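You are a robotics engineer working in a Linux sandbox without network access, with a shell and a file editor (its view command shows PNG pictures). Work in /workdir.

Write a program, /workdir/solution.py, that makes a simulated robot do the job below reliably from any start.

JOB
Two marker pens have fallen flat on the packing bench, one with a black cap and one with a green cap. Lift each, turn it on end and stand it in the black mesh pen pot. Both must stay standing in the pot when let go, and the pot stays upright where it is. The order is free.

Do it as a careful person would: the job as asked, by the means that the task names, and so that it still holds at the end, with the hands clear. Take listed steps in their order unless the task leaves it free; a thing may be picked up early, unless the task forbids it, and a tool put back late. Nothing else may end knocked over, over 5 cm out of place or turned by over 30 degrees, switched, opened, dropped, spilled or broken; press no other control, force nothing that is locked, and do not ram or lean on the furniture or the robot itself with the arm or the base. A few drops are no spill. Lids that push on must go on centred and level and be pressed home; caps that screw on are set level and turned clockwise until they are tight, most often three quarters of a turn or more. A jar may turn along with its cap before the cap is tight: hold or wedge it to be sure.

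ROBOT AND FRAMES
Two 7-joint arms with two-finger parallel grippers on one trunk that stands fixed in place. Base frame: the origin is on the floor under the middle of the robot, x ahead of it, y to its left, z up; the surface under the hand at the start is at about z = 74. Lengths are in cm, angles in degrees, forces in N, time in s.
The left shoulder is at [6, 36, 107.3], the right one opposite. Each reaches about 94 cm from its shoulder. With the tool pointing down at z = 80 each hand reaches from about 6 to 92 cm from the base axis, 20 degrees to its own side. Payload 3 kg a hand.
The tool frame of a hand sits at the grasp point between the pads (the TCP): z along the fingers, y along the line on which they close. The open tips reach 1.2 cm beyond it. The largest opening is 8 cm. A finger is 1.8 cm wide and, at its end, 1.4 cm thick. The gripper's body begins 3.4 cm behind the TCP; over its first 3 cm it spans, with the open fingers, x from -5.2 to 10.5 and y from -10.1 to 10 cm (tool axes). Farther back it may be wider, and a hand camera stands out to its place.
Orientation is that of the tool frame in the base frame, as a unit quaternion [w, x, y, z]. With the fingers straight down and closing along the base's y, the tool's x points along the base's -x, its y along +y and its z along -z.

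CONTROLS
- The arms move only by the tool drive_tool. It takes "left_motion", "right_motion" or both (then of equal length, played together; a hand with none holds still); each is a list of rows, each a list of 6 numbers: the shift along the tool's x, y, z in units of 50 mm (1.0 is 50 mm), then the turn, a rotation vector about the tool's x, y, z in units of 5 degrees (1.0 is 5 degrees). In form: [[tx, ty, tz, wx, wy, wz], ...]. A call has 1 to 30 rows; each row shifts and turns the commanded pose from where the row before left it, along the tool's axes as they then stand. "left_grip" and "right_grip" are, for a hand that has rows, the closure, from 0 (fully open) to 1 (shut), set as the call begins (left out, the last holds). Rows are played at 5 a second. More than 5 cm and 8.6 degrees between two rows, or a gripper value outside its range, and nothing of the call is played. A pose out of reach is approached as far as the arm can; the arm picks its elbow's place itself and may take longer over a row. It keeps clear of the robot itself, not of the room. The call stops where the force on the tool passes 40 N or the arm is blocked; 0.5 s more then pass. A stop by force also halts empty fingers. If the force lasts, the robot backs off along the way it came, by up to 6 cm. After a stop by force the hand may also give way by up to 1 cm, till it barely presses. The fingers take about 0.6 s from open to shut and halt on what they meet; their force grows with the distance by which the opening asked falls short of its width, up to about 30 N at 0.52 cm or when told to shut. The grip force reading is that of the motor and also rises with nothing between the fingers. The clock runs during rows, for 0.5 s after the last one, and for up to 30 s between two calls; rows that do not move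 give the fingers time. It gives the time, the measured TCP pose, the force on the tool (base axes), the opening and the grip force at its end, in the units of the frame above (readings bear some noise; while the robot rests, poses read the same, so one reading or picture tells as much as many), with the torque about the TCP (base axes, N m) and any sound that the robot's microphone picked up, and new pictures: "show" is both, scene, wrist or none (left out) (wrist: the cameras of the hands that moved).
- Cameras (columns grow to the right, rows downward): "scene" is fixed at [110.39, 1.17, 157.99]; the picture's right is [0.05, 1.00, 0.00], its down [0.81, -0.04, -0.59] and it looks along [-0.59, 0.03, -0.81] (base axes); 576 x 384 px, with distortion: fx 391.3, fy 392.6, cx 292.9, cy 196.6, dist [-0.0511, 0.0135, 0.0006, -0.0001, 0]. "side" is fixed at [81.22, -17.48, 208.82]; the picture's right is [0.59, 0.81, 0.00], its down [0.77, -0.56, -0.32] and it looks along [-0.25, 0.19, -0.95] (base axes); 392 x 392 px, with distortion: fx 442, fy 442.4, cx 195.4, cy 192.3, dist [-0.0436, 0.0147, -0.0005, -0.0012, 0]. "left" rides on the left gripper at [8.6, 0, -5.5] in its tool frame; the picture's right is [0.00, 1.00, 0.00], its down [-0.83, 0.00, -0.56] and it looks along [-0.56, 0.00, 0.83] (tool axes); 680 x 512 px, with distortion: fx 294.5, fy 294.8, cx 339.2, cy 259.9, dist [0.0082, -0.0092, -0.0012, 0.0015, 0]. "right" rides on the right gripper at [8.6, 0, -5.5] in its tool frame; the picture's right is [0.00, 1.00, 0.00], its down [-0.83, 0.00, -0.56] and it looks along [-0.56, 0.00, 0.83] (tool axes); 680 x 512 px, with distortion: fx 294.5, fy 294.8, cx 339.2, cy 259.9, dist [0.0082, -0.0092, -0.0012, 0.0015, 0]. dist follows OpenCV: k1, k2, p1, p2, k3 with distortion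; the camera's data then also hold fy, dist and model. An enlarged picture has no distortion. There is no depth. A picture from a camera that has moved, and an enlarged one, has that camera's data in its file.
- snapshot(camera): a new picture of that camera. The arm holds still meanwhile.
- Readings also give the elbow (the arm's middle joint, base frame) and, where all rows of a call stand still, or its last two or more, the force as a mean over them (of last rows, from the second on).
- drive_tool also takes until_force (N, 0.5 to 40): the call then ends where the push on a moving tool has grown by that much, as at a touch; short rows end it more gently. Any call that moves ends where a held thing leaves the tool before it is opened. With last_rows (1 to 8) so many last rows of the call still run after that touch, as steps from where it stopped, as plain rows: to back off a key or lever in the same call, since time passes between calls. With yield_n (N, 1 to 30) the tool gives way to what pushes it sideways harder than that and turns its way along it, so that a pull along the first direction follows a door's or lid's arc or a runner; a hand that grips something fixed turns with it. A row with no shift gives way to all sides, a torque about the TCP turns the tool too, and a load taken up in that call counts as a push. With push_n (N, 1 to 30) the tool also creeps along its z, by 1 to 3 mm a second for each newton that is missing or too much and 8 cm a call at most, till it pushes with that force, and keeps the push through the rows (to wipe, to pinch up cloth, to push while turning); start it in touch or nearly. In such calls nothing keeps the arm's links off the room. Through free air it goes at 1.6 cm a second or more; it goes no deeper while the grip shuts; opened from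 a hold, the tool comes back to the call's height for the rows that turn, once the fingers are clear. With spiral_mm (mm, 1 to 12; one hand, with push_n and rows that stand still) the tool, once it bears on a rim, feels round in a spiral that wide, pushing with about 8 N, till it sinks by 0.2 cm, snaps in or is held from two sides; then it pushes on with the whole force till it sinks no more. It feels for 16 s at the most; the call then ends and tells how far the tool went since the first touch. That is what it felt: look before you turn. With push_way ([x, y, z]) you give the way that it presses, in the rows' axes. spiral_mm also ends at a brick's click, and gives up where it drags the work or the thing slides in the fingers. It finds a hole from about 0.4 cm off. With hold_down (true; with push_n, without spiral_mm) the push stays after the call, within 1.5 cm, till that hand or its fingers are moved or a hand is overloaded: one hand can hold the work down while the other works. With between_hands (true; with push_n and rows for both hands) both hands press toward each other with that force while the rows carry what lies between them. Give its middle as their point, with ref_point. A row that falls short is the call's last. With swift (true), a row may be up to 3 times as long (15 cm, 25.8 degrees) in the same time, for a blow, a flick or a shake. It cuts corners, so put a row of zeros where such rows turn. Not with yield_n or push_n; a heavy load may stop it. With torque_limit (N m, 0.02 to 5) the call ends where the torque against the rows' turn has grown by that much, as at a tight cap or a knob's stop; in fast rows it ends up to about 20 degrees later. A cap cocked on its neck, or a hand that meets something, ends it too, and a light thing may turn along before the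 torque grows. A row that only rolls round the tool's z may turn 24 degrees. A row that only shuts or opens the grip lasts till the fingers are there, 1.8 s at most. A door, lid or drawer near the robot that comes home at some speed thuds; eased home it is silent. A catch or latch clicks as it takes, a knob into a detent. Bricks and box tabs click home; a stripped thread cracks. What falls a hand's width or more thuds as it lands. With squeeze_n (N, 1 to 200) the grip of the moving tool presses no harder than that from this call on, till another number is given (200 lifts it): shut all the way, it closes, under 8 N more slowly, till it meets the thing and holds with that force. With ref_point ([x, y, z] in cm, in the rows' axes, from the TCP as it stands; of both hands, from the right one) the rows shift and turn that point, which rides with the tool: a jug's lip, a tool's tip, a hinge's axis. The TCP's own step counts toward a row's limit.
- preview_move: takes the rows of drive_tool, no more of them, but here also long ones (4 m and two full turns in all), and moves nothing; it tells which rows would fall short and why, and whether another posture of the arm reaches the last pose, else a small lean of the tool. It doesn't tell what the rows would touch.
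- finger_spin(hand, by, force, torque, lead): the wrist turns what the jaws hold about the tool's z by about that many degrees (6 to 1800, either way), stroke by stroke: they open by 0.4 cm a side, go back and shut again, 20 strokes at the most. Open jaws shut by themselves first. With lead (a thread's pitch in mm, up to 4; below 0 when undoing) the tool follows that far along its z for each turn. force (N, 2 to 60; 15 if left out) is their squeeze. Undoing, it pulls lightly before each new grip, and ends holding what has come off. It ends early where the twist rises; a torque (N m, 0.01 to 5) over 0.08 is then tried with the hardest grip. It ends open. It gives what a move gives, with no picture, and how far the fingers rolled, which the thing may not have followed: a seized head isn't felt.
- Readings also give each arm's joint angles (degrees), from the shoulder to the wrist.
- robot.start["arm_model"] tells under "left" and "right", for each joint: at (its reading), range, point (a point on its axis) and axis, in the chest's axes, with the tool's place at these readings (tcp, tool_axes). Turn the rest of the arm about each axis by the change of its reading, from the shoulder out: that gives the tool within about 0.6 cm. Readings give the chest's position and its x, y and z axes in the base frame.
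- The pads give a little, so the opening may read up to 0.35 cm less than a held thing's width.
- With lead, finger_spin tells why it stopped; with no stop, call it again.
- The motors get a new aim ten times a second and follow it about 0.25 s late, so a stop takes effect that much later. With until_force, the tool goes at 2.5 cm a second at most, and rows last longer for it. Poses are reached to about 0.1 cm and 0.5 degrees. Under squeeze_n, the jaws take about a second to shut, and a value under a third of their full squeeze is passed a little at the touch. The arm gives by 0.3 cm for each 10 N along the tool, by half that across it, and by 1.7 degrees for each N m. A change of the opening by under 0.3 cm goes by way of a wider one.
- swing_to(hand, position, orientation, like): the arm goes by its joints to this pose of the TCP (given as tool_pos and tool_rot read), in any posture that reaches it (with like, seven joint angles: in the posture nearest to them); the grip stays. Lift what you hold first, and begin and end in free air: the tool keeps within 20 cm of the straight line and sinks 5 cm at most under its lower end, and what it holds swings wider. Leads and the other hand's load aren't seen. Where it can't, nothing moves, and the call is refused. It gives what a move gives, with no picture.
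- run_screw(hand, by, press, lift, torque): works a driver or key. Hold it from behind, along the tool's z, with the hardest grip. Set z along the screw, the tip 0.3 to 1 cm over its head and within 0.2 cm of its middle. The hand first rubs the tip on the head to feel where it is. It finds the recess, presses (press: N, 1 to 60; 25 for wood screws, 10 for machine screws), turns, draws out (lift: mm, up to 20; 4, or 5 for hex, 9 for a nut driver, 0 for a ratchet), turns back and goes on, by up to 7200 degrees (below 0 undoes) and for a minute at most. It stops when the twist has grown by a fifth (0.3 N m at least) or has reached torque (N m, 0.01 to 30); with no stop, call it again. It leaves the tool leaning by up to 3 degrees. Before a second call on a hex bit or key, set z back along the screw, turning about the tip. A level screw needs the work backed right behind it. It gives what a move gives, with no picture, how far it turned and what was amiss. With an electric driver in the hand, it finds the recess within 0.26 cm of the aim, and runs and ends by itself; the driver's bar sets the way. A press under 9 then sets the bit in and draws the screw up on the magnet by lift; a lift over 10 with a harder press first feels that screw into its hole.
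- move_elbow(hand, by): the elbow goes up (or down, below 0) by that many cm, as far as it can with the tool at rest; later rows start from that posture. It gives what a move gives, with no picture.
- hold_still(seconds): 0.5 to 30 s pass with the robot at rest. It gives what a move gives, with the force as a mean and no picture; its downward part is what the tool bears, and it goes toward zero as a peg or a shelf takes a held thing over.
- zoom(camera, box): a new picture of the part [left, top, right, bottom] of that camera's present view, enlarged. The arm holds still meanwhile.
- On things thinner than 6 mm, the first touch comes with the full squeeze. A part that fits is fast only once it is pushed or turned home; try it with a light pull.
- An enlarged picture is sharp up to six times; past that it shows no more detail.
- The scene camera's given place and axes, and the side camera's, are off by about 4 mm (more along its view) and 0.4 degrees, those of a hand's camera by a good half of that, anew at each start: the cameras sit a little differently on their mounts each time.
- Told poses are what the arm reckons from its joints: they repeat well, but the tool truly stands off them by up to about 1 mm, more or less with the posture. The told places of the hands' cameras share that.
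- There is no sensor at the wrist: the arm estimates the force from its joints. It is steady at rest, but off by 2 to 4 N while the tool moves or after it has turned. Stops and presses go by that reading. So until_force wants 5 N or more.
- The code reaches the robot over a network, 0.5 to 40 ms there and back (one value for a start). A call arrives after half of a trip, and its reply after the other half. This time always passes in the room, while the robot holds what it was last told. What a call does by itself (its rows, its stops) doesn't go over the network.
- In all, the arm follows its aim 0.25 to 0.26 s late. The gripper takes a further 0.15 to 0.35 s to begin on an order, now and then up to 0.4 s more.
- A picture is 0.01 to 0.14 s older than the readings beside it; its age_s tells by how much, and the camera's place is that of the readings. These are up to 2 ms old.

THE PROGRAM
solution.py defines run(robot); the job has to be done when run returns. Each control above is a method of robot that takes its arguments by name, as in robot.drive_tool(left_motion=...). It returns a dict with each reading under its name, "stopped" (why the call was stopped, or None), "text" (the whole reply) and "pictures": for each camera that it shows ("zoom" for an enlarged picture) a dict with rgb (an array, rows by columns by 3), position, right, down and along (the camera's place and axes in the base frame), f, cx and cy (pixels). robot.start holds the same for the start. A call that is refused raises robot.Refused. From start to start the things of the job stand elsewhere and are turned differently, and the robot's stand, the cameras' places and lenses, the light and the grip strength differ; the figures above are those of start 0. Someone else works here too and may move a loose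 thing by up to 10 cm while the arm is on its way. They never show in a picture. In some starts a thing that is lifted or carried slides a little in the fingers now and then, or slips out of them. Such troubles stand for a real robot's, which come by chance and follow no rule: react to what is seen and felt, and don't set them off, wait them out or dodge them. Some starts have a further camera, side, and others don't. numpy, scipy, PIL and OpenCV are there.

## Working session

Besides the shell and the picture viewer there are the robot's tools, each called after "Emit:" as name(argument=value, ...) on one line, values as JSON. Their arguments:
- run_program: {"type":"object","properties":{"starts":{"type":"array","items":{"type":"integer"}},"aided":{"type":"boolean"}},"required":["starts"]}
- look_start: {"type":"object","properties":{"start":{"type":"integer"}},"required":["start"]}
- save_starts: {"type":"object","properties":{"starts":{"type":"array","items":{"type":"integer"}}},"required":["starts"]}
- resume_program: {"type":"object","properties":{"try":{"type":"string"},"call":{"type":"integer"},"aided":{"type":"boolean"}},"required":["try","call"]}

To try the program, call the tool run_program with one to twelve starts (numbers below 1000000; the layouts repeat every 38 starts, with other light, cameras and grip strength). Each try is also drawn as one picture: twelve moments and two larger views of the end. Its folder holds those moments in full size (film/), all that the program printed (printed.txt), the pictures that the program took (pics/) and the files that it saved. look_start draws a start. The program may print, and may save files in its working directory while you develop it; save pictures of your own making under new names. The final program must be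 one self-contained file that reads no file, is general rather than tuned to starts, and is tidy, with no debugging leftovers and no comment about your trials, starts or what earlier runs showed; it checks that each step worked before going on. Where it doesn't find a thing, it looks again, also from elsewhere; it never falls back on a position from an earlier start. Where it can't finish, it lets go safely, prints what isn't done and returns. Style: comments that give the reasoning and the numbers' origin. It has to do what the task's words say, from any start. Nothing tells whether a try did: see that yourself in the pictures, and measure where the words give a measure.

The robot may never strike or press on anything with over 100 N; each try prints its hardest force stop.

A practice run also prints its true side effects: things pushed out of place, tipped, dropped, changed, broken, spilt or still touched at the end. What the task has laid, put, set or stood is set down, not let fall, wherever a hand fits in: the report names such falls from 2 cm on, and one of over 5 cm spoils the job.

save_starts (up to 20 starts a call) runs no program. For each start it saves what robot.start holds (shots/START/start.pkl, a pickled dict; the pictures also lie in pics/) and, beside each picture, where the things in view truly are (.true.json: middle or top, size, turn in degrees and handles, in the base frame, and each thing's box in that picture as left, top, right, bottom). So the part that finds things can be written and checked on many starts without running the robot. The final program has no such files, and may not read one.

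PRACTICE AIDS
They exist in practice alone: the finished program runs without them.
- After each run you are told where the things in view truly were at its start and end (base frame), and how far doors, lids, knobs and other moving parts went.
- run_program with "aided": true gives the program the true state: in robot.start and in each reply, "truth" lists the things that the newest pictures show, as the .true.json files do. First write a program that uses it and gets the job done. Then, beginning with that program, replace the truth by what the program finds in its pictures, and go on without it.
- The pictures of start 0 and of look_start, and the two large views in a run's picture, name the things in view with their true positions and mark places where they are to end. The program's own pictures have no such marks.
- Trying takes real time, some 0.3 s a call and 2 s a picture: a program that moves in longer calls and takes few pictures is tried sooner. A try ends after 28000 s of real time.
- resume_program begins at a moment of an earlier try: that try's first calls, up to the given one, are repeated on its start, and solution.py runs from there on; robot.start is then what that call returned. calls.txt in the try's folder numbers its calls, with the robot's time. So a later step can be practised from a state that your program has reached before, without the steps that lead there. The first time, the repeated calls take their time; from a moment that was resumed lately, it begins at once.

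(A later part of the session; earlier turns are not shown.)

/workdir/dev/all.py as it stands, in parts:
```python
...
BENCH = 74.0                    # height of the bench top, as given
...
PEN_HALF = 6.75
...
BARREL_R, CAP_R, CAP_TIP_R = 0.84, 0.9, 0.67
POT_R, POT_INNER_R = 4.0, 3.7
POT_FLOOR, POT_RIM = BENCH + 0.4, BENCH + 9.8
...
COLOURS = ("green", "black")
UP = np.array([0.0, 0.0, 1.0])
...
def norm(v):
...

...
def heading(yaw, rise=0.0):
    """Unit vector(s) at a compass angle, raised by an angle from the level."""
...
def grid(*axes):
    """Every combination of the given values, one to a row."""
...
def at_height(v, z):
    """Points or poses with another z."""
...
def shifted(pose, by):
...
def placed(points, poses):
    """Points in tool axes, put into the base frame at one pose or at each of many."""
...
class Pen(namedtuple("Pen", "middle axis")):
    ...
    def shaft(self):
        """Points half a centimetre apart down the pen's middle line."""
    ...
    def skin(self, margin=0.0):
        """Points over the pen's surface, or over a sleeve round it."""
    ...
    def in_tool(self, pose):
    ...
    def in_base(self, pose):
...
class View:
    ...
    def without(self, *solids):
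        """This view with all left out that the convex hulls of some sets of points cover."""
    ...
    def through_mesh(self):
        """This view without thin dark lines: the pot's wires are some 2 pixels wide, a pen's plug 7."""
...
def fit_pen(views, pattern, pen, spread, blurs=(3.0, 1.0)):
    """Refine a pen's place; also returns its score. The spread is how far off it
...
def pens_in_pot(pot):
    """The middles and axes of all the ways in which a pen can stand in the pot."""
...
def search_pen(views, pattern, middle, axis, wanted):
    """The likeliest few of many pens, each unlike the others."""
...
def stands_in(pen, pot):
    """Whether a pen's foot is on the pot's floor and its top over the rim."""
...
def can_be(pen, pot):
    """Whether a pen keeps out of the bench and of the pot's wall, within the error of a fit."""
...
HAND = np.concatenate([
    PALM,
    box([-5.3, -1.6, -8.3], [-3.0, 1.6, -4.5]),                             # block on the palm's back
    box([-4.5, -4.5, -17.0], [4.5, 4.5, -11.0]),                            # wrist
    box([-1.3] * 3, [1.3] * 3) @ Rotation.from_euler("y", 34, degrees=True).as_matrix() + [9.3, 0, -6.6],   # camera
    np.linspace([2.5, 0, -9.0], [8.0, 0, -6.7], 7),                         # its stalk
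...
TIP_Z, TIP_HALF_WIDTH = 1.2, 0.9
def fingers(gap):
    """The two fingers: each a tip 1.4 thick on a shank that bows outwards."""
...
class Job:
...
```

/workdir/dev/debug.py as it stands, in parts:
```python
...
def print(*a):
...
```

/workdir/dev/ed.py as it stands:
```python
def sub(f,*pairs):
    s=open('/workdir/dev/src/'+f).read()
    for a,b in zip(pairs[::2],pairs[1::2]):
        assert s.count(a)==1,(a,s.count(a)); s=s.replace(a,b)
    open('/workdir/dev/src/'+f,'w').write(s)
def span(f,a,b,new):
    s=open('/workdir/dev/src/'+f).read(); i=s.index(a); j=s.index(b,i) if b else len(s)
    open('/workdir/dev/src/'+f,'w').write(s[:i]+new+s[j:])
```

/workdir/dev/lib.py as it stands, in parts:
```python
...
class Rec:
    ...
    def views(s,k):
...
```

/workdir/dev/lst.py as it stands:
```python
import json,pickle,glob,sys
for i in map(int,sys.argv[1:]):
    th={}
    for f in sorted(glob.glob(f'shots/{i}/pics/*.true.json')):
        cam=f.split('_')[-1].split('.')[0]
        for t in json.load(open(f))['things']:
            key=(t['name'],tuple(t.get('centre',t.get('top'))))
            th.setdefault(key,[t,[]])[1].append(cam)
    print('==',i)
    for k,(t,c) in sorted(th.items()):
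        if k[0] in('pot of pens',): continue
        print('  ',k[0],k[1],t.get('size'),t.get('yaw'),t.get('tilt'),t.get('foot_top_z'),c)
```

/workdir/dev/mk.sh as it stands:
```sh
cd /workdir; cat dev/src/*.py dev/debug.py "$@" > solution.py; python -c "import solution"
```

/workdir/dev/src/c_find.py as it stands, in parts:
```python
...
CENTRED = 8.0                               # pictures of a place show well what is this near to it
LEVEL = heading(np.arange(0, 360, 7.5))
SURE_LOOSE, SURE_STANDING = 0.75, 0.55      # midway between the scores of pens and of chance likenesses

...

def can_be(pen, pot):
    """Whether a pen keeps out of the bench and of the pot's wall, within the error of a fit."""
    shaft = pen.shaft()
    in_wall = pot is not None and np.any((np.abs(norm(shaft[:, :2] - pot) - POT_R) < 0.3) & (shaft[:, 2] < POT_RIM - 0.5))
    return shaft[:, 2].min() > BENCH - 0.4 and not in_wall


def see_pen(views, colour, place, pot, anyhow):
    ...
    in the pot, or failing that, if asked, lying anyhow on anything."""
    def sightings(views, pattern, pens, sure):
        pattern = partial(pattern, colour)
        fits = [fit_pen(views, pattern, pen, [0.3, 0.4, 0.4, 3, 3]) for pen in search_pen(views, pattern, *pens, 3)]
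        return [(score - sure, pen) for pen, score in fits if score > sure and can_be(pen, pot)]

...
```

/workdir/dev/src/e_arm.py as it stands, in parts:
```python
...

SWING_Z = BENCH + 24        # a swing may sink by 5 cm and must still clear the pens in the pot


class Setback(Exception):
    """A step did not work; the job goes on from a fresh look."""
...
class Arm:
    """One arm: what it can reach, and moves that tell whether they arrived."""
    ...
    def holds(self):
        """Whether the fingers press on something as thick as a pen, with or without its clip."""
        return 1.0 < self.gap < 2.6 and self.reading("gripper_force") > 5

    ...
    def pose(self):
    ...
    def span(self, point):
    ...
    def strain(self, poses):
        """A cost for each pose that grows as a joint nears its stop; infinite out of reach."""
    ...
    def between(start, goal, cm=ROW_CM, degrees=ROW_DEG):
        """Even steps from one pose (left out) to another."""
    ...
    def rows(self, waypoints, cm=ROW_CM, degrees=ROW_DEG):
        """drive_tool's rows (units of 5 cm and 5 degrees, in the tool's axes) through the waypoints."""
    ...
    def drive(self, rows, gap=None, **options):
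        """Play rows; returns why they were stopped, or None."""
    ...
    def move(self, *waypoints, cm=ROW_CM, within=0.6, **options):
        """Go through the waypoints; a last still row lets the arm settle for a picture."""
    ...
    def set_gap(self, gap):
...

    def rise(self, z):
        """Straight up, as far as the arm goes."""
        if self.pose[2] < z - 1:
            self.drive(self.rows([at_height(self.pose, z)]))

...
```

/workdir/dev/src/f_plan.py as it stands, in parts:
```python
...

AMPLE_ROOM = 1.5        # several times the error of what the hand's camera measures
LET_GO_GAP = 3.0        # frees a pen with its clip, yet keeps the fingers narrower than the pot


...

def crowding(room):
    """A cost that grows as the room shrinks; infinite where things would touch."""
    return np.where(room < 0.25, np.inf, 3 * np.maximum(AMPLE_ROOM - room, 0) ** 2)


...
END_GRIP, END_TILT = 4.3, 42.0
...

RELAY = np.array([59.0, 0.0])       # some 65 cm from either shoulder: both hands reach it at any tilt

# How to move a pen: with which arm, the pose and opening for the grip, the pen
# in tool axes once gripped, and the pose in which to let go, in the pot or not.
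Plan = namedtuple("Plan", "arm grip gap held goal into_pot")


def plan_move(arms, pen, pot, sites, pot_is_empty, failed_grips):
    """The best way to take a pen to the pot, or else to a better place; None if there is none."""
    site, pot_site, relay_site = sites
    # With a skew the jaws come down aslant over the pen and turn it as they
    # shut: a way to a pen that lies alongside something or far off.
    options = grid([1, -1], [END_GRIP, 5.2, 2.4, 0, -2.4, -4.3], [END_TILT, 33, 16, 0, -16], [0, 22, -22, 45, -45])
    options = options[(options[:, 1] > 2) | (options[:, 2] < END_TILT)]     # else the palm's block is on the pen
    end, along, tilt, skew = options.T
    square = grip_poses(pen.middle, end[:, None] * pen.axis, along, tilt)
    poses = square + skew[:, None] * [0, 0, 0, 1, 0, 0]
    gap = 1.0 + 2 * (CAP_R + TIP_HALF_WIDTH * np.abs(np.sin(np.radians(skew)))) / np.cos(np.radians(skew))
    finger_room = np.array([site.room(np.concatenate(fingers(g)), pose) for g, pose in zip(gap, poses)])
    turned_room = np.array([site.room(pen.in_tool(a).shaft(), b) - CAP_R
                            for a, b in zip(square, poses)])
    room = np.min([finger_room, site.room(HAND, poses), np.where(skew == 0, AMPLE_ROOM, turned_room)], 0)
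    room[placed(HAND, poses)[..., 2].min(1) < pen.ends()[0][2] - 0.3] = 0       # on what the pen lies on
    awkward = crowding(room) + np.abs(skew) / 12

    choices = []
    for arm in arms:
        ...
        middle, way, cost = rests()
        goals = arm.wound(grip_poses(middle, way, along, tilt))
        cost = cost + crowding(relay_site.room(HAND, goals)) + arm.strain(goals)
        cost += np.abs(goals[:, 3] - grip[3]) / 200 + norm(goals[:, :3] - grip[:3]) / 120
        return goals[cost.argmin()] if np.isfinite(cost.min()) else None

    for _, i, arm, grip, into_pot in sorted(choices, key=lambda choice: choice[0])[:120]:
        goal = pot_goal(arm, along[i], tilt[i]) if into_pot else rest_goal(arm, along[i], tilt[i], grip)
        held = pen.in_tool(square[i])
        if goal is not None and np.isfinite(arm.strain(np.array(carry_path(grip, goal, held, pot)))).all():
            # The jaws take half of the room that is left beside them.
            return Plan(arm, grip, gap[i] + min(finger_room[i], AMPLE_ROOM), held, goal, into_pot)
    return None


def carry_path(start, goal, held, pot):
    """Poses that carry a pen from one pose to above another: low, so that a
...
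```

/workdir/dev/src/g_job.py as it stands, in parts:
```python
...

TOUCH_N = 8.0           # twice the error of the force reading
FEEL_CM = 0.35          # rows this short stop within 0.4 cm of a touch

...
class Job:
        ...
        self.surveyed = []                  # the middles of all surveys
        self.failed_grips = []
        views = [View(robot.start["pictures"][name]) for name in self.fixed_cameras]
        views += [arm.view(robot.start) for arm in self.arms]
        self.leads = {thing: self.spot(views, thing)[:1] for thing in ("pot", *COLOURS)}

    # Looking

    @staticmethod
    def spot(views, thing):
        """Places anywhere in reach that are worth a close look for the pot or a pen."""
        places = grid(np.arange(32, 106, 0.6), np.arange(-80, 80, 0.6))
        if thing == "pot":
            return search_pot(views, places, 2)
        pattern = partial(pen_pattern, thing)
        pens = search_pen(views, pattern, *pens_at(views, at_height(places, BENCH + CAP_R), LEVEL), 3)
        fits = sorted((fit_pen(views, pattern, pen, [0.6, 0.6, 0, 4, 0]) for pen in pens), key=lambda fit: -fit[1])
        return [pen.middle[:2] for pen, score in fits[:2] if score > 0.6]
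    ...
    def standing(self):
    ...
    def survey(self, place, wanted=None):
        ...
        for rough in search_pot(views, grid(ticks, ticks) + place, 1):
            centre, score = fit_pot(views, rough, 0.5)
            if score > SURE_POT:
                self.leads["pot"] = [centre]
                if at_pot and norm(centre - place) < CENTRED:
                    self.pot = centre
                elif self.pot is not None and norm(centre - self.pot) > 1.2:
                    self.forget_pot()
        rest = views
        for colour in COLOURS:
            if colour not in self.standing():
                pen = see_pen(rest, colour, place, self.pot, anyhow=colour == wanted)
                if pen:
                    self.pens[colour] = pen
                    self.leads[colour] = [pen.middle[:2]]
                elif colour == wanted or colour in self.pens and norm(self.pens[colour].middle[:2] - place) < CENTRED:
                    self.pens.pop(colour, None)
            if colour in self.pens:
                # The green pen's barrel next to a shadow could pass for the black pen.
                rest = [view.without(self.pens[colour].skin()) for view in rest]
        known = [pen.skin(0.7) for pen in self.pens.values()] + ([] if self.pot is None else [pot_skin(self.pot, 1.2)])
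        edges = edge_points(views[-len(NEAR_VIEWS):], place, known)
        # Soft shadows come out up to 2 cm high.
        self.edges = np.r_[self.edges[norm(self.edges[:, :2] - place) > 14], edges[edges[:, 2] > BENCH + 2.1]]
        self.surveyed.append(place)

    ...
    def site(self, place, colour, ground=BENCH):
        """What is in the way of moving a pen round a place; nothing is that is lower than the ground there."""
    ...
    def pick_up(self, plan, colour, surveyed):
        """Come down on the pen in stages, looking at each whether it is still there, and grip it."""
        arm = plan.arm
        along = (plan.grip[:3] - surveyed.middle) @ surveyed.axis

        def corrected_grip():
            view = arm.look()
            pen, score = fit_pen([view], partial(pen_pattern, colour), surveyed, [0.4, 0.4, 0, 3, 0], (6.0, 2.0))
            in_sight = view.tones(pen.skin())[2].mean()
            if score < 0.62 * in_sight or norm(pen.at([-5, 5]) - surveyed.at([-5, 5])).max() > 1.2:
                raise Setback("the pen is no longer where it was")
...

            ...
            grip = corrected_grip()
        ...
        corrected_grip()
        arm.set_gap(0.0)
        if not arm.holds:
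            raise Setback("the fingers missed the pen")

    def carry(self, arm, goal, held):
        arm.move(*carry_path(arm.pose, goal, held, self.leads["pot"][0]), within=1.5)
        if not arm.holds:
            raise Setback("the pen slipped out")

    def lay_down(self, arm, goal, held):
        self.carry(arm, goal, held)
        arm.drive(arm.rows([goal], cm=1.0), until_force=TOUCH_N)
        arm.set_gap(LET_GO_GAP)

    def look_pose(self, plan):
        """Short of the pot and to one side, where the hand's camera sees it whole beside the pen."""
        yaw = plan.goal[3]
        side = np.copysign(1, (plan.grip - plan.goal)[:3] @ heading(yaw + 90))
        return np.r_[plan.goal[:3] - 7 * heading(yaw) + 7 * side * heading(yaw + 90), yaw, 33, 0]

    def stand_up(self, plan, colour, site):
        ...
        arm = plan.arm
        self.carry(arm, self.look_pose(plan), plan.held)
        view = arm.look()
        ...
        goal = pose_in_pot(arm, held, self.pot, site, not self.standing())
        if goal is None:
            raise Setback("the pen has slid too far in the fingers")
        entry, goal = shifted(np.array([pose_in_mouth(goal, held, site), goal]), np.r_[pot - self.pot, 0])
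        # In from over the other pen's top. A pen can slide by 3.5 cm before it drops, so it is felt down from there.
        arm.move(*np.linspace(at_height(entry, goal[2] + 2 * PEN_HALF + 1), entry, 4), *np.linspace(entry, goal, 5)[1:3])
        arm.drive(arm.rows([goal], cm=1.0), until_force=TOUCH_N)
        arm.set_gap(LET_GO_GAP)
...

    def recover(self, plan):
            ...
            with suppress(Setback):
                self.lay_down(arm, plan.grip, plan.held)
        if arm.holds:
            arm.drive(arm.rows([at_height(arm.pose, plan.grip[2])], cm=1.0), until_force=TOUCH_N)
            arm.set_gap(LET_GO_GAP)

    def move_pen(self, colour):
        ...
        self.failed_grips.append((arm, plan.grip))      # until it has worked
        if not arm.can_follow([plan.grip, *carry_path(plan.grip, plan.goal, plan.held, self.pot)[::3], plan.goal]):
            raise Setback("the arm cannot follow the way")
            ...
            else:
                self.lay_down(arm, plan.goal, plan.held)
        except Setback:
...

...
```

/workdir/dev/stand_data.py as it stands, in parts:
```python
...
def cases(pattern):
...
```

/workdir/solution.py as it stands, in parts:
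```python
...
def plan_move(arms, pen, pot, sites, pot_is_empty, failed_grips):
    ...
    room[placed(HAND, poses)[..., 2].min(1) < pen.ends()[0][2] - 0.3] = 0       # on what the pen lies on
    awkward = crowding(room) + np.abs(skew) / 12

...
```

```bash
cd /workdir/dev && cat > t_stand.py <<'E'
from stand_data import *
C=cases(sys.argv[1])
def apart(a,b): return norm(a.shaft()[:,None]-b.shaft()).min()
def job(i):
    r,k,pot,T=C[i]; V=[v.through_mesh() for v in r.views(k)]; out={}
    def go(V,col,other=None):
        pat=partial(standing_pattern,col)
        F=[fit_pen(V,pat,p,[0.3,0.4,0.4,3,3]) for p in search_pen(V,pat,*pens_in_pot(pot),3)]
        F=[f for f in F if can_be(f[0],pot) and stands_in(f[0],pot) and (other is None or apart(f[0],other)>1.0)]
        if not F: return None,0,-1
        pen,s=max(F,key=lambda f:f[1]); return pen,s,norm(pen.middle-T[col]) if col in T else -1
    g=go(V,'green'); out['green']=g[1:]+('green' in T,); gp=g[0] if g[1]>0.55 else None
    out['plain']=go(V,'black',gp)[1:]+('black' in T,)
    out['mask']=go([v.without(gp.skin()) for v in V],'black',gp)[1:]+('black' in T,) if gp else out['plain']
    return out
from multiprocessing import Pool
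O=Pool(2).map(job,range(len(C)))
for key in O[0]:
    print(key,'true',' '.join(f"{s:.2f}({e:.1f})" for s,e,t in sorted(o[key] for o in O) if t and (s<0.75 or e>0.5)),'n',sum(o[key][2] for o in O),'| false',[round(float(s),2) for s,e,t in sorted(o[key] for o in O) if not t][-6:])
E
OMP_NUM_THREADS=1 OPENBLAS_NUM_THREADS=1 python t_stand.py '01[01]*'
```

```text
green true 0.69(0.2) 0.71(0.2) 0.72(0.1) 0.72(0.1) 0.74(0.0) 0.74(0.3) 0.74(0.3) 0.74(0.1) 0.80(0.5) n 31 | false [0.0, 0.0, 0.0, 0.0, 0.21, 0.4]
plain true 0.68(0.7) 0.71(0.2) 0.74(0.4) 0.83(0.5) n 17 | false [0.41, 0.42, 0.42, 0.45, 0.47, 0.52]
mask true 0.48(0.6) 0.51(0.6) 0.53(0.4) 0.54(0.5) 0.64(0.2) 0.71(0.5) 0.73(0.2) n 17 | false [0.41, 0.42, 0.45, 0.45, 0.47, 0.47]
```

```bash
cd /workdir/dev && python - <<'E'
from ed import *
span('c_find.py','def can_be(','    def sightings(','''def can_be(pen, pot, others):
    """Whether a pen keeps out of the bench, the pot's wall and other pens, within the error of a fit."""
    shaft = pen.shaft()
    in_wall = pot is not None and np.any((np.abs(norm(shaft[:, :2] - pot) - POT_R) < 0.3) & (shaft[:, 2] < POT_RIM - 0.5))
    in_other = any(norm(shaft[:, None] - other.shaft()).min() < 1.0 for other in others)
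    return shaft[:, 2].min() > BENCH - 0.4 and not in_wall and not in_other


def see_pen(views, colour, place, pot, others, anyhow):
    """The pen of a colour near a place, or None: flat on the bench or standing
    in the pot, or failing that, if asked, lying anyhow on anything."""
''')
sub('c_find.py','can_be(pen, pot)]','can_be(pen, pot, others)]','0.75, 0.55 ','0.75, 0.6  ')
span('g_job.py','        rest = views\n','        known = [pen.skin(0.7)','''        for colour in COLOURS:
            if colour in self.standing():
                continue
            earlier = self.pens.pop(colour, None)
            pen = see_pen(views, colour, place, self.pot, self.pens.values(), anyhow=colour == wanted)
            if pen:
                self.pens[colour] = pen
                self.leads[colour] = [pen.middle[:2]]
            elif earlier and norm(earlier.middle[:2] - place) > CENTRED:
                self.pens[colour] = earlier
''')
sub('f_plan.py','[0, 22, -22, 45, -45])','[0, 22, -22, 42, -42, 58, -58])',
'''# How to move a pen: with which arm, the pose and opening for the grip, the pen
# in tool axes once gripped, and the pose in which to let go, in the pot or not.
Plan = namedtuple("Plan", "arm grip gap held goal into_pot")
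''','''def pose_in_open(arm, grip, held, site, goal):
    """Where to take a pen before it is lifted high: just off the bench, and a
    little away from its edges and from obstacles, in case the pen drops."""
    lifted = shifted(grip, 3 * UP)
    poses = np.array([lifted] + [shifted(lifted, length * heading(yaw)) for length, yaw in grid([4, 8], range(0, 360, 30))])
    bulk = np.concatenate([HAND, *fingers(2 * CAP_R), held.skin()])
    room = np.min([site.room(bulk, lifted + share * (poses - lifted)) for share in (0.25, 0.5, 0.75, 1)], 0)
    middles = placed(held.middle[None], poses)[:, 0]
    cost = crowding(room) + arm.strain(poses) + site.peril(middles) + norm(poses[:, :2] - goal[:2]) / 50
    return poses[cost.argmin()]


# How to move a pen: with which arm, the pose and opening for the grip, the pen in tool axes
# once gripped, the pose from which to rise, and the pose in which to let go, in the pot or not.
Plan = namedtuple("Plan", "arm grip gap held lifted goal into_pot")
''','''        held = pen.in_tool(square[i])
        if goal is not None and np.isfinite(arm.strain(np.array(carry_path(grip, goal, held, pot)))).all():
''','''        if goal is None:
            continue
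        held = pen.in_tool(square[i])
        lifted = pose_in_open(arm, grip, held, site, goal)
        if np.isfinite(arm.strain(np.array(carry_path(lifted, goal, held, pot)))).all():
''','AMPLE_ROOM), held, goal','AMPLE_ROOM), held, lifted, goal','[:120]','[:60]',
'''RELAY = np.array([59.0, 0.0])       # some 65 cm from either shoulder: both hands reach it at any tilt

''','',
'''AMPLE_ROOM = 1.5        # several times the error of what the hand's camera measures
LET_GO_GAP = 3.0        # frees''','''RELAY = np.array([59.0, 0.0])   # some 65 cm from either shoulder: both hands reach it at any tilt
AMPLE_ROOM = 1.5                # several times the error of what the hand's camera measures
LET_GO_GAP = 3.0                # frees''',
'''

def crowding(room):''','''
    def peril(self, places):
        """A cost for dropping a pen at each place: it may roll some 12 cm, and
        end against an obstacle, off the bench's near edge or beyond reach."""
        nearest = self.tree.query(at_height(places, BENCH + 2.5))[0]
        return (np.maximum(12 - nearest, 0) + np.abs(places[:, 0] - RELAY[0])) / 8


def crowding(room):''')
sub('g_job.py','''        if not arm.holds:
            raise Setback("the fingers missed the pen")
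''','''        if not arm.holds or arm.gap > 2.6:      # thicker than a pen with its clip
            arm.set_gap(plan.gap)
            raise Setback("the fingers missed the pen")
''','''    def carry(self, arm, goal, held):
        arm.move(*carry_path(arm.pose, goal, held, self.leads["pot"][0]), within=1.5)
''','''    def carry(self, plan, goal):
        arm, path = plan.arm, [plan.arm.pose]
        if arm.pose[2] < plan.lifted[2]:
            path = [at_height(arm.pose, plan.lifted[2])]
            path += Arm.between(path[0], plan.lifted, cm=2.7)       # gently, while it is near other things
        arm.move(*path, *carry_path(path[-1], goal, plan.held, self.leads["pot"][0]), within=1.5)
''','''    def lay_down(self, arm, goal, held):
        self.carry(arm, goal, held)
        arm.drive(arm.rows([goal], cm=1.0), until_force=TOUCH_N)
        arm.set_gap(LET_GO_GAP)
''','''    def lay_down(self, plan, goal):
        self.carry(plan, goal)
        plan.arm.set_down(goal)
''','''        """Short of the pot and to one side, where the hand's camera sees it whole beside the pen."""
        yaw = plan.goal[3]
        side = np.copysign(1, (plan.grip - plan.goal)[:3] @ heading(yaw + 90))
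        return np.r_[plan.goal[:3] - 7 * heading(yaw) + 7 * side * heading(yaw + 90), yaw, 33, 0]
''','''        """Short of the pot and to its safer side, where the hand's camera sees it whole beside the pen."""
        places = plan.goal[:3] + 10 * heading(plan.goal[3] + np.array([135, -135]))
        cost = site.peril(places) + norm(places - plan.lifted[:3]) / 25
        return np.r_[places[cost.argmin()], plan.goal[3], 33, 0]
''','    def look_pose(self, plan):','    @staticmethod\n    def look_pose(plan, site):','self.carry(arm, self.look_pose(plan), plan.held)','self.carry(plan, self.look_pose(plan, site))',
'''        arm.drive(arm.rows([goal], cm=1.0), until_force=TOUCH_N)
        arm.set_gap(LET_GO_GAP)
        arm.drive(arm.rows([shifted''','''        arm.set_down(goal)
        arm.drive(arm.rows([shifted''',
'self.lay_down(arm, plan.grip, plan.held)','self.lay_down(plan, plan.grip)','self.lay_down(arm, plan.goal, plan.held)','self.lay_down(plan, plan.goal)',
'''            arm.drive(arm.rows([at_height(arm.pose, plan.grip[2])], cm=1.0), until_force=TOUCH_N)
            arm.set_gap(LET_GO_GAP)
''','''            arm.set_down(at_height(arm.pose, plan.grip[2]))
''','carry_path(plan.grip, plan.goal, plan.held, self.pot)[::3]','carry_path(plan.lifted, plan.goal, plan.held, self.pot)[::3]',
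'TOUCH_N = 8.0           # twice the error of the force reading\n','')
sub('e_arm.py','''press on something as thick as a pen, with or without its clip."""
        return 1.0 < self.gap < 2.6 and''','''press on something, and not on each other."""
        return self.gap > 1.0 and''','''    def rise(self, z):''','''    def set_down(self, pose):
        """Lower what is held to a pose, or till it touches, and let go."""
        self.drive(self.rows([pose], cm=1.0), until_force=TOUCH_N)
        self.set_gap(LET_GO_GAP)

    def rise(self, z):''','''SWING_Z = BENCH + 24        # a swing may sink by 5 cm and must still clear the pens in the pot
''','''SWING_Z = BENCH + 24        # a swing may sink by 5 cm and must still clear the pens in the pot
TOUCH_N = 8.0               # twice the error of the force reading
LET_GO_GAP = 3.0            # frees a pen with its clip, yet keeps the fingers narrower than the pot
''')
sub('f_plan.py','LET_GO_GAP = 3.0                # frees a pen with its clip, yet keeps the fingers narrower than the pot\n','')
E
grep -B3 -A2 "force on" ../runs/011_start44/log.txt | sed 's/  */ /g' | cut -c1-200;  grep "plan_move" ../runs/011_start44/log.txt | sed 's/  */ /g' | head -2; OMP_NUM_THREADS=1 OPENBLAS_NUM_THREADS=1 timeout 570 python t_plan.py
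```

```text
 85.9 . drive r 1 [87.08, -12.3, 75.68] q [20, 72, -6, 62, -7, 13, -160] gap 1.61 26.1 F [0.0, 0.9, 0.6] 
 85.9 > lay_down 
 89.3 . drive r 14 [54.97, -0.01, 85.69] q [81, 34, -45, 130, -21, 0, -113] gap 1.58 26.8 F [-1.3, -0.3, -0.9] 
 94.1 . drive r 10 [55.08, -0.02, 75.91] q [77, 50, -39, 124, -19, -8, -107] gap 1.58 26.4 F [1.3, 0.8, 0.9] stopped in row 10 (right hand): the force on the tool changed by as much as was asked; the 
 95.8 . drive r 1 [55.08, -0.02, 75.91] q [77, 50, -39, 124, -19, -8, -107] gap 2.98 0.0 F [0.8, 0.7, 0.4] 
 95.8 > find green
 45.6 plan_move -> Plan(right [ 87.31 -12.52 75.7 186.73 -33. 0. ] gap4.3 pot=False [ 55. 0. 75.7 180. -33. 0. ]) [5.1s] 
 63.1 plan_move -> Plan(right [ 87.31 -12.52 75.7 186.73 -33. 0. ] gap4.3 pot=False [ 55. 0. 75.7 180. -33. 0. ]) [5.0s] 
[(('drop', 'direct'), 93), (('drop', 'none'), 7), (('drop', 'relay'), 20), (('moved', 'direct'), 109), (('moved', 'relay'), 11)] [1.26 3.18 7.37]
```

```bash
cd /workdir && cat > dev/x_once.py <<'E'
_fp = fit_pot; _n = [0]
def fit_pot(views, *a):
    r = _fp(views, *a)
    if len(views) == 1 and not _n[0]:
        _n[0] = 1; return r[0] + 3, r[1]
    return r
E
sh dev/mk.sh dev/x_once.py && sed -i 's|awkward = crowding(room) + np.abs(skew) / 12|awkward = crowding(room) + np.abs(np.abs(skew) - (58 if pot_is_empty else 42)) / 6|' solution.py && grep -c "58 if pot" solution.py
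```

```text
1
```

Emit:
run_program(starts=[43,10], aided=true)

```text
start 43: the program ran to its end; ended at 221 s after 151 calls; force stops 0; side effects: none; picture: runs/012_start43/film.png
truly, at the start (base frame, cm): marker pen middle [50.2, 12.7, 74.9], turned -105.0 degrees; pot of pens top [84.4, -2.8, 74.4], turned -169.0 degrees; marker pen middle [55.3, -21.0, 74.9], turned 62.0 degrees; tare button middle [65.5, -52.0, 77.7], slid to -0.0 (shut 0.0, open 0.3); small box lid middle [70.9, 42.6, 79.5], turned to -0.0 degrees (shut 0.0, open 125.0); small box middle [73.1, 42.5, 77.5], turned -92.0 degrees; pen pot middle [84.4, -2.8, 78.9], turned -169.0 degrees; parcel scale middle [81.7, -44.5, 77.0], turned -90.0 degrees
truly, at the end (base frame, cm): marker pen middle [82.5, -2.0, 81.1], turned 32.0 degrees; pot of pens top [84.4, -2.8, 74.4], turned -169.0 degrees; marker pen middle [84.1, -4.0, 80.9], turned -115.0 degrees; tare button middle [65.5, -52.0, 77.7], slid to -0.0 (shut 0.0, open 0.3); small box lid middle [70.9, 42.6, 79.5], turned to -0.0 degrees (shut 0.0, open 125.0); relay box middle [69.0, 61.0, 76.0], turned -82.0 degrees; small box middle [73.1, 42.5, 77.5], turned -92.0 degrees
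truly, parts that move: tare button slides from 0 (shut) to 3 (open) mm: -0 at the start, -0 to -0 on the way, -0 at the end; small box lid turns from 0 (shut) to 125 (open) degrees: -0 at the start, -0 to -0 on the way, -0 at the end
Both pens stand in the pot.

start 10: the program ran to its end; ended at 225 s after 153 calls; force stops 0; side effects: none; picture: runs/012_start10/film.png
truly, at the start (base frame, cm): marker pen middle [74.6, -10.8, 74.9], turned 172.0 degrees; pot of pens top [80.7, -29.7, 74.4], turned 90.0 degrees; marker pen middle [53.0, -34.7, 74.9], turned -81.0 degrees
truly, at the end (base frame, cm): marker pen middle [78.5, -29.9, 81.1], turned -32.0 degrees; pot of pens top [80.7, -29.7, 74.4], turned 90.0 degrees; marker pen middle [82.8, -29.5, 81.1], turned 8.0 degrees
truly, parts that move: tare button slides from 0 (shut) to 3 (open) mm: -0 at the start, -0 to -0 on the way, -0 at the end; small box lid turns from 0 (shut) to 125 (open) degrees: -0 at the start, -0 to -0 on the way, -0 at the end
Both pens stand in the pot.
```

```bash
cd /workdir && python dev/brief.py '012*'; grep -h "drive . 1 .*gap [12]\.[0-8]\|fit_held" runs/012*/log.txt | sed 's/  */ /g; s/q \[.*\] gap/gap/' | cut -c1-100
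```

```text
012_start10 s s s R(-42,8.8) [lay: the pot is no longer where it was] s s R(-42,8.8) s R(-42,6.5) moved s s R(-42,6.5) s OK
012_start43 s s s R(-42,8.8) moved s R(-42,8.8) [lay: the pot is no longer where it was] s s R(-42,8.8) s L(-42,6.5) s OK
 53.6 . drive r 1 [53.89, -38.82, 75.76] gap 1.66 33.7 F [0.6, 0.9, 0.7] 
 58.0 fit_held_pen -> (Pen([4.34 0.19 4.91] yaw180 rise-43), 0.90) [0.1s] 
 113.5 . drive r 1 [51.83, -37.83, 75.77] gap 1.7 32.9 F [-0.7, -0.8, -0.3] 
 117.8 fit_held_pen -> (Pen([ 3.5 -0.23 3.95] yaw-180 rise-42), 0.87) [0.1s] 
 186.0 . drive r 1 [78.0, -6.2, 75.71] gap 1.7 32.7 F [-1.0, 1.4, -0.6] 
 191.7 fit_held_pen -> (Pen([ 3.25 -0.1 3.88] yaw-180 rise-43), 0.97) [0.1s] 
 77.9 . drive r 1 [49.77, -14.24, 75.69] gap 1.67 42.3 F [0.2, 0.4, -0.7] 
 82.0 fit_held_pen -> (Pen([4.48 0.11 4.62] yaw180 rise-41), 0.95) [0.1s] 
 134.7 . drive r 1 [47.41, -14.44, 75.71] gap 1.65 42.2 F [-0.4, -0.7, -0.2] 
 138.8 fit_held_pen -> (Pen([4.91 0.1 4.55] yaw-180 rise-37), 0.60) [0.1s] 
 183.0 . drive l 1 [49.21, 8.53, 75.74] gap 1.7 42.2 F [-0.3, -0.1, -0.9] 
 187.2 fit_held_pen -> (Pen([ 2.96 -0. 3.73] yaw180 rise-44), 0.94) [0.1s] 
```

```bash
cd /workdir/dev && python - <<'E'
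from ed import *
sub('f_plan.py','''    options = options[(options[:, 1] > 2) | (options[:, 2] < END_TILT)]     # else the palm's block is on the pen
    end, along, tilt, skew = options.T
''','''    _, along, tilt, skew = options.T
    width = 2 * (CAP_R + TIP_HALF_WIDTH * np.abs(np.sin(np.radians(skew)))) / np.cos(np.radians(skew))
    # Both jaws must meet the pen short of its end, and the palm's block must keep off it.
    sound = (np.abs(along) + width / 2 < PEN_HALF) & ((along > 2) | (tilt < END_TILT))
    (end, along, tilt, skew), gap = options[sound].T, width[sound] + 1.0
''','''    gap = 1.0 + 2 * (CAP_R + TIP_HALF_WIDTH * np.abs(np.sin(np.radians(skew)))) / np.cos(np.radians(skew))
''','')
E
cat > x_sab.py <<'E'
_pm = plan_move; _n = [0]; _ld = Job.lay_down
def _ld2(self, plan, goal):
    _ld(self, plan, goal); _n[0] = 1
Job.lay_down = _ld2
def plan_move(arms, pen, pot, *a):
    p = _pm(arms, pen, pot, *a)
    if _n[0] or p is None: return p
    T = {(84.4, -2.8): (76, -40, 81.1, None), (80.7, -29.7): (62.5, -48, 79, 0), (81.8, -18.8): (66.9, 16.5, 76.9, -75), (68.6, -18.4): (68.6, -18.4, 84.9, None)}
    x, y, z, yaw = T[min(T, key=lambda k: norm(pot - k))]
    g = p.grip.copy(); g[3] = 0 if yaw is None else yaw
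    g[:3] += np.array([x, y, z]) - p.held.in_base(g).middle
    return p._replace(goal=g, into_pot=False)
E
cd ..; sh dev/mk.sh dev/x_sab.py; python dev/lst.py 10 2>/dev/null | head -3
```

```text
== 10
   marker pen (53.0, -34.7, 74.9) [13.5, 2.0, 1.8] -81.0 0 [74.0, 75.8] ['left', 'right', 'scene', 'side']
   marker pen (74.6, -10.8, 74.9) [13.5, 2.0, 1.8] 172.0 0 [74.0, 75.8] ['left', 'right', 'scene', 'side']
```

Emit:
run_program(starts=[43,10,243,42], aided=true)

```text
start 43: the program ran to its end; ended at 232 s after 143 calls; force stops 0; side effects: none; picture: runs/013_start43/film.png
truly, at the start (base frame, cm): marker pen middle [50.2, 12.7, 74.9], turned -105.0 degrees; pot of pens top [84.4, -2.8, 74.4], turned -169.0 degrees; marker pen middle [55.3, -21.0, 74.9], turned 62.0 degrees; tare button middle [65.5, -52.0, 77.7], slid to -0.0 (shut 0.0, open 0.3); small box lid middle [70.9, 42.6, 79.5], turned to -0.0 degrees (shut 0.0, open 125.0); small box middle [73.1, 42.5, 77.5], turned -92.0 degrees; pen pot middle [84.4, -2.8, 78.9], turned -169.0 degrees; parcel scale middle [81.7, -44.5, 77.0], turned -90.0 degrees
truly, at the end (base frame, cm): marker pen middle [82.0, -2.7, 81.1], turned -21.0 degrees; pot of pens top [84.4, -2.8, 74.4], turned -169.0 degrees; marker pen middle [86.3, -2.0, 81.1], turned -158.0 degrees; tare button middle [65.5, -52.0, 77.7], slid to -0.0 (shut 0.0, open 0.3); small box lid middle [70.9, 42.6, 79.5], turned to -0.0 degrees (shut 0.0, open 125.0); relay box middle [69.0, 61.0, 76.0], turned -82.0 degrees; small box middle [73.1, 42.5, 77.5], turned -92.0 degrees
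truly, parts that move: tare button slides from 0 (shut) to 3 (open) mm: -0 at the start, -0 to -0 on the way, -0 at the end; small box lid turns from 0 (shut) to 125 (open) degrees: -0 at the start, -0 to -0 on the way, -0 at the end
Both pens stand in the pot.

start 10: the program ran to its end; ended at 232 s after 146 calls; force stops 0; side effects: none; picture: runs/013_start10/film.png
truly, at the start (base frame, cm): marker pen middle [74.6, -10.8, 74.9], turned 172.0 degrees; pot of pens top [80.7, -29.7, 74.4], turned 90.0 degrees; marker pen middle [53.0, -34.7, 74.9], turned -81.0 degrees
truly, at the end (base frame, cm): marker pen middle [78.6, -29.9, 81.1], turned 10.0 degrees; pot of pens top [80.7, -29.7, 74.4], turned 90.0 degrees; marker pen middle [82.7, -29.6, 81.1], turned 5.0 degrees
truly, parts that move: tare button slides from 0 (shut) to 3 (open) mm: -0 at the start, -0 to -0 on the way, -0 at the end; small box lid turns from 0 (shut) to 125 (open) degrees: -0 at the start, -0 to -0 on the way, -0 at the end
Both pens stand in the pot.

start 243: the program ran to its end; ended at 208 s after 130 calls; force stops 0; side effects: none; picture: runs/013_start243/film.png
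truly, at the start (base frame, cm): marker pen middle [66.9, 16.5, 74.9], turned -165.0 degrees; pot of pens top [81.8, -18.8, 74.4], turned -137.0 degrees; marker pen middle [55.2, -26.7, 74.9], turned -111.0 degrees; small box lid middle [75.9, 41.5, 79.5], turned to -0.0 degrees (shut 0.0, open 125.0); small box middle [78.0, 41.4, 77.5], turned -92.0 degrees; tare button middle [70.5, -57.0, 77.7], slid to -0.0 (shut 0.0, open 0.3); pen pot middle [81.8, -18.8, 78.9], turned -137.0 degrees
truly, at the end (base frame, cm): marker pen middle [79.6, -19.6, 81.1], turned -32.0 degrees; pot of pens top [81.8, -18.8, 74.4], turned -137.0 degrees; marker pen middle [83.8, -18.4, 81.1], turned 18.0 degrees; tare button middle [70.5, -57.0, 77.7], slid to -0.0 (shut 0.0, open 0.3); small box lid middle [75.9, 41.5, 79.5], turned to -0.0 degrees (shut 0.0, open 125.0)
truly, parts that move: small box lid turns from 0 (shut) to 125 (open) degrees: -0 at the start, -0 to -0 on the way, -0 at the end; tare button slides from 0 (shut) to 3 (open) mm: -0 at the start, -0 to -0 on the way, -0 at the end
Both pens stand in the pot.

start 42: the program ran to its end; ended at 243 s after 147 calls; force stops 0; side effects: none; picture: runs/013_start42/film.png
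truly, at the start (base frame, cm): marker pen middle [74.7, 8.3, 74.9], turned 164.0 degrees; pot of pens top [68.6, -18.4, 74.4], turned -164.0 degrees; marker pen middle [54.2, -28.0, 74.9], turned -116.0 degrees; pen pot middle [68.6, -18.4, 78.9], turned -164.0 degrees; tare button middle [65.5, -57.0, 77.7], slid to -0.0 (shut 0.0, open 0.3)
truly, at the end (base frame, cm): marker pen middle [69.3, -18.2, 80.5], turned -16.0 degrees; pot of pens top [68.6, -18.4, 74.4], turned -164.0 degrees; marker pen middle [69.7, -19.8, 81.1], turned -57.0 degrees; tare button middle [65.5, -57.0, 77.7], slid to -0.0 (shut 0.0, open 0.3); small box middle [73.0, 57.5, 77.5], turned -92.0 degrees
truly, parts that move: tare button slides from 0 (shut) to 3 (open) mm: -0 at the start, -0 to -0 on the way, -0 at the end; small box lid turns from 0 (shut) to 125 (open) degrees: -0 at the start, -0 to -0 on the way, -0 at the end
Both pens stand in the pot.
```

```bash
cd /workdir && python dev/brief.py '013*'; for s in 43 10 243 42; do awk '/> lay_down/{f=1} f&&/survey ->|plan_move/{print; n++} n>=2{exit}' runs/013_start$s/log.txt | sed 's/  */ /g' | cut -c1-270; done
```

```text
013_start10 s s s R s R s R-relay(0,4.3) s R s R s OK
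013_start42 s s s R s R [: the arm cannot follow the way] R-relay(0,4.3) moved s R-relay(16,5.2) s L(-32,4.1) s R s OK
013_start43 s s s R s R [: the arm cannot follow the way] R [: the arm cannot follow the way] L(-33,4.3) [: the arm cannot follow the way] R [: the arm cannot follow the way] L(-33,5.2) [: the arm cannot follow the way] L-relay(0,4.3) [: the arm cannot follow the way] R-relay(0,4.3) s R(-34,4.3) s L s OK
013_start243 s s s R s R [: the arm cannot follow the way] R s R(-41,4.3) s L s OK
 122.6 survey -> None [5.4s] #4 pot [84.32 -2.87] greenPen([ 76.01 -40.03 80.88] yaw0 rise1) blackPen([50.33 12.67 74.9 ] yaw-106 rise0) standing [] || mar[50.2, 12.7, 74.9]y-105t0 mar[76.0, -40.2, 80.9]y1t0
 122.6 plan_move -> Plan(right [ 71.7 -40.04 81.6 180.21 -33.96 0. ] gap4.3 pot=True [85.73 -2.27 85.72 22.94 47. 0. ]) [1.1s] 
 96.7 survey -> None [2.1s] #4 pot [ 80.7 -29.57] greenPen([ 62.42 -47.99 74.9 ] yaw-0 rise0) blackPen([ 74.66 -10.99 74.9 ] yaw172 rise0) standing [] || mar[74.6, -10.8, 74.9]y172t0 mar[62.3, -48.2, 74.9]y0t0 pen[80.7, -29.7, 78.9]y90t0
 96.7 plan_move -> Plan(right [ 62.42 -47.99 75.4 -0.23 0. 0. ] gap4.3 pot=False [55. -6. 75.4 0. 0. 0. ]) [2.2s] 
 99.8 survey -> None [2.0s] #4 pot [ 81.68 -18.92] greenPen([66.92 16.55 76.66] yaw-75 rise1) blackPen([66.94 16.36 74.9 ] yaw-165 rise0) standing [] || mar[66.9, 16.5, 74.9]y-165t0 mar[66.9, 16.5, 76.6]y-74t1
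 99.8 plan_move -> Plan(right [ 68.04 12.4 77.5 -74.91 -41.37 0. ] gap4.3 pot=True [ 83.17 -18.58 85.72 12.71 38. 0. ]) [1.6s] 
 125.2 survey -> None [11.0s] #5 pot [ 68.67 -18.39] greenPen([ 68.5 -18.55 84.87] yaw-179 rise1) blackPen([74.9 8.24 74.9 ] yaw163 rise0) standing [] || mar[74.7, 8.3, 74.9]y164t0 mar[68.5, -18.6, 84.8]y-179t126 pen[68.6, -18.4, 78.9]y-164t0
 125.2 plan_move -> Plan(left [ 63.32 -18.65 85.73 -178.85 -32.31 0. ] gap4.1 pot=True [ 69.95 -19.5 86.61 -40.96 47. 0. ]) [1.8s] 
```

```bash
cd /workdir && sh dev/mk.sh && wc -l dev/src/*.py && ls runs | tail -20 && grep -h -i "preview\|cannot follow" runs/013*/log.txt | head -40
```

```text
  134 dev/src/a_head.py
  146 dev/src/b_view.py
  295 dev/src/c_find.py
   58 dev/src/d_hand.py
  192 dev/src/e_arm.py
  193 dev/src/f_plan.py
  283 dev/src/g_job.py
 1301 total
010_start47
010_start8
011_start10
011_start11
011_start17
011_start240
011_start243
011_start42
011_start43
011_start44
011_start45
011_start52
011_start54
011_start56
012_start10
012_start43
013_start10
013_start243
013_start42
013_start43
  62.9     . preview right hand would fall short: row 5, 6 (row 5: the arm is stretched; short by 5.3 cm and 24.0 degrees; another posture of the arm reaches the last pose)
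  62.9 ! move_pen Setback('the arm cannot follow the way')
  62.9 PRINT Starting again on the green pen: the arm cannot follow the way
  62.0     . preview right hand would fall short: row 6, 7 (row 6: the arm is stretched; short by 0.7 cm and 3.0 degrees; no clear posture reaches the last pose from here; it does with the tool turned by [16.0, -21.0, -14.0] degrees about the base axes)
  62.0 ! move_pen Setback('the arm cannot follow the way')
  62.0 PRINT Starting again on the green pen: the arm cannot follow the way
  59.3     . preview right hand would fall short: row 4, 5, 6 (row 4: the arm is stretched; short by 6.1 cm and 10.0 degrees; no clear posture reaches the last pose from here)
  59.3 ! move_pen Setback('the arm cannot follow the way')
  59.3 PRINT Starting again on the green pen: the arm cannot follow the way
  64.3     . preview right hand would fall short: row 6, 7, 8 (row 6: the arm is stretched; short by 2.8 cm and 12.0 degrees; no clear posture reaches the last pose from here)
  64.3 ! move_pen Setback('the arm cannot follow the way')
  64.3 PRINT Starting again on the green pen: the arm cannot follow the way
  72.2     . preview left hand would fall short: row 3, 4, 5, 6 (row 3: the arm is stretched; short by 3.8 cm and 7.0 degrees; no clear posture reaches the last pose from here)
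  72.2 ! move_pen Setback('the arm cannot follow the way')
  72.2 PRINT Starting again on the green pen: the arm cannot follow the way
  79.0     . preview right hand would fall short: row 4, 5, 6 (row 4: the arm is stretched; short by 6.3 cm and 10.0 degrees; no clear posture reaches the last pose from here)
  79.0 ! move_pen Setback('the arm cannot follow the way')
  79.0 PRINT Starting again on the green pen: the arm cannot follow the way
  86.1     . preview left hand would fall short: row 3, 4, 5, 6, 7, 8 (row 3: the arm is stretched; short by 3.1 cm and 13.0 degrees; no clear posture reaches the last pose from here)
  86.1 ! move_pen Setback('the arm cannot follow the way')
  86.1 PRINT Starting again on the green pen: the arm cannot follow the way
  90.0     . preview left hand would fall short: row 4, 5, 6, 7, 8 (row 4: the arm is stretched; short by 4.4 cm and 16.0 degrees; no clear posture reaches the last pose from here)
  90.0 ! move_pen Setback('the arm cannot follow the way')
  90.0 PRINT Starting again on the green pen: the arm cannot follow the way
```

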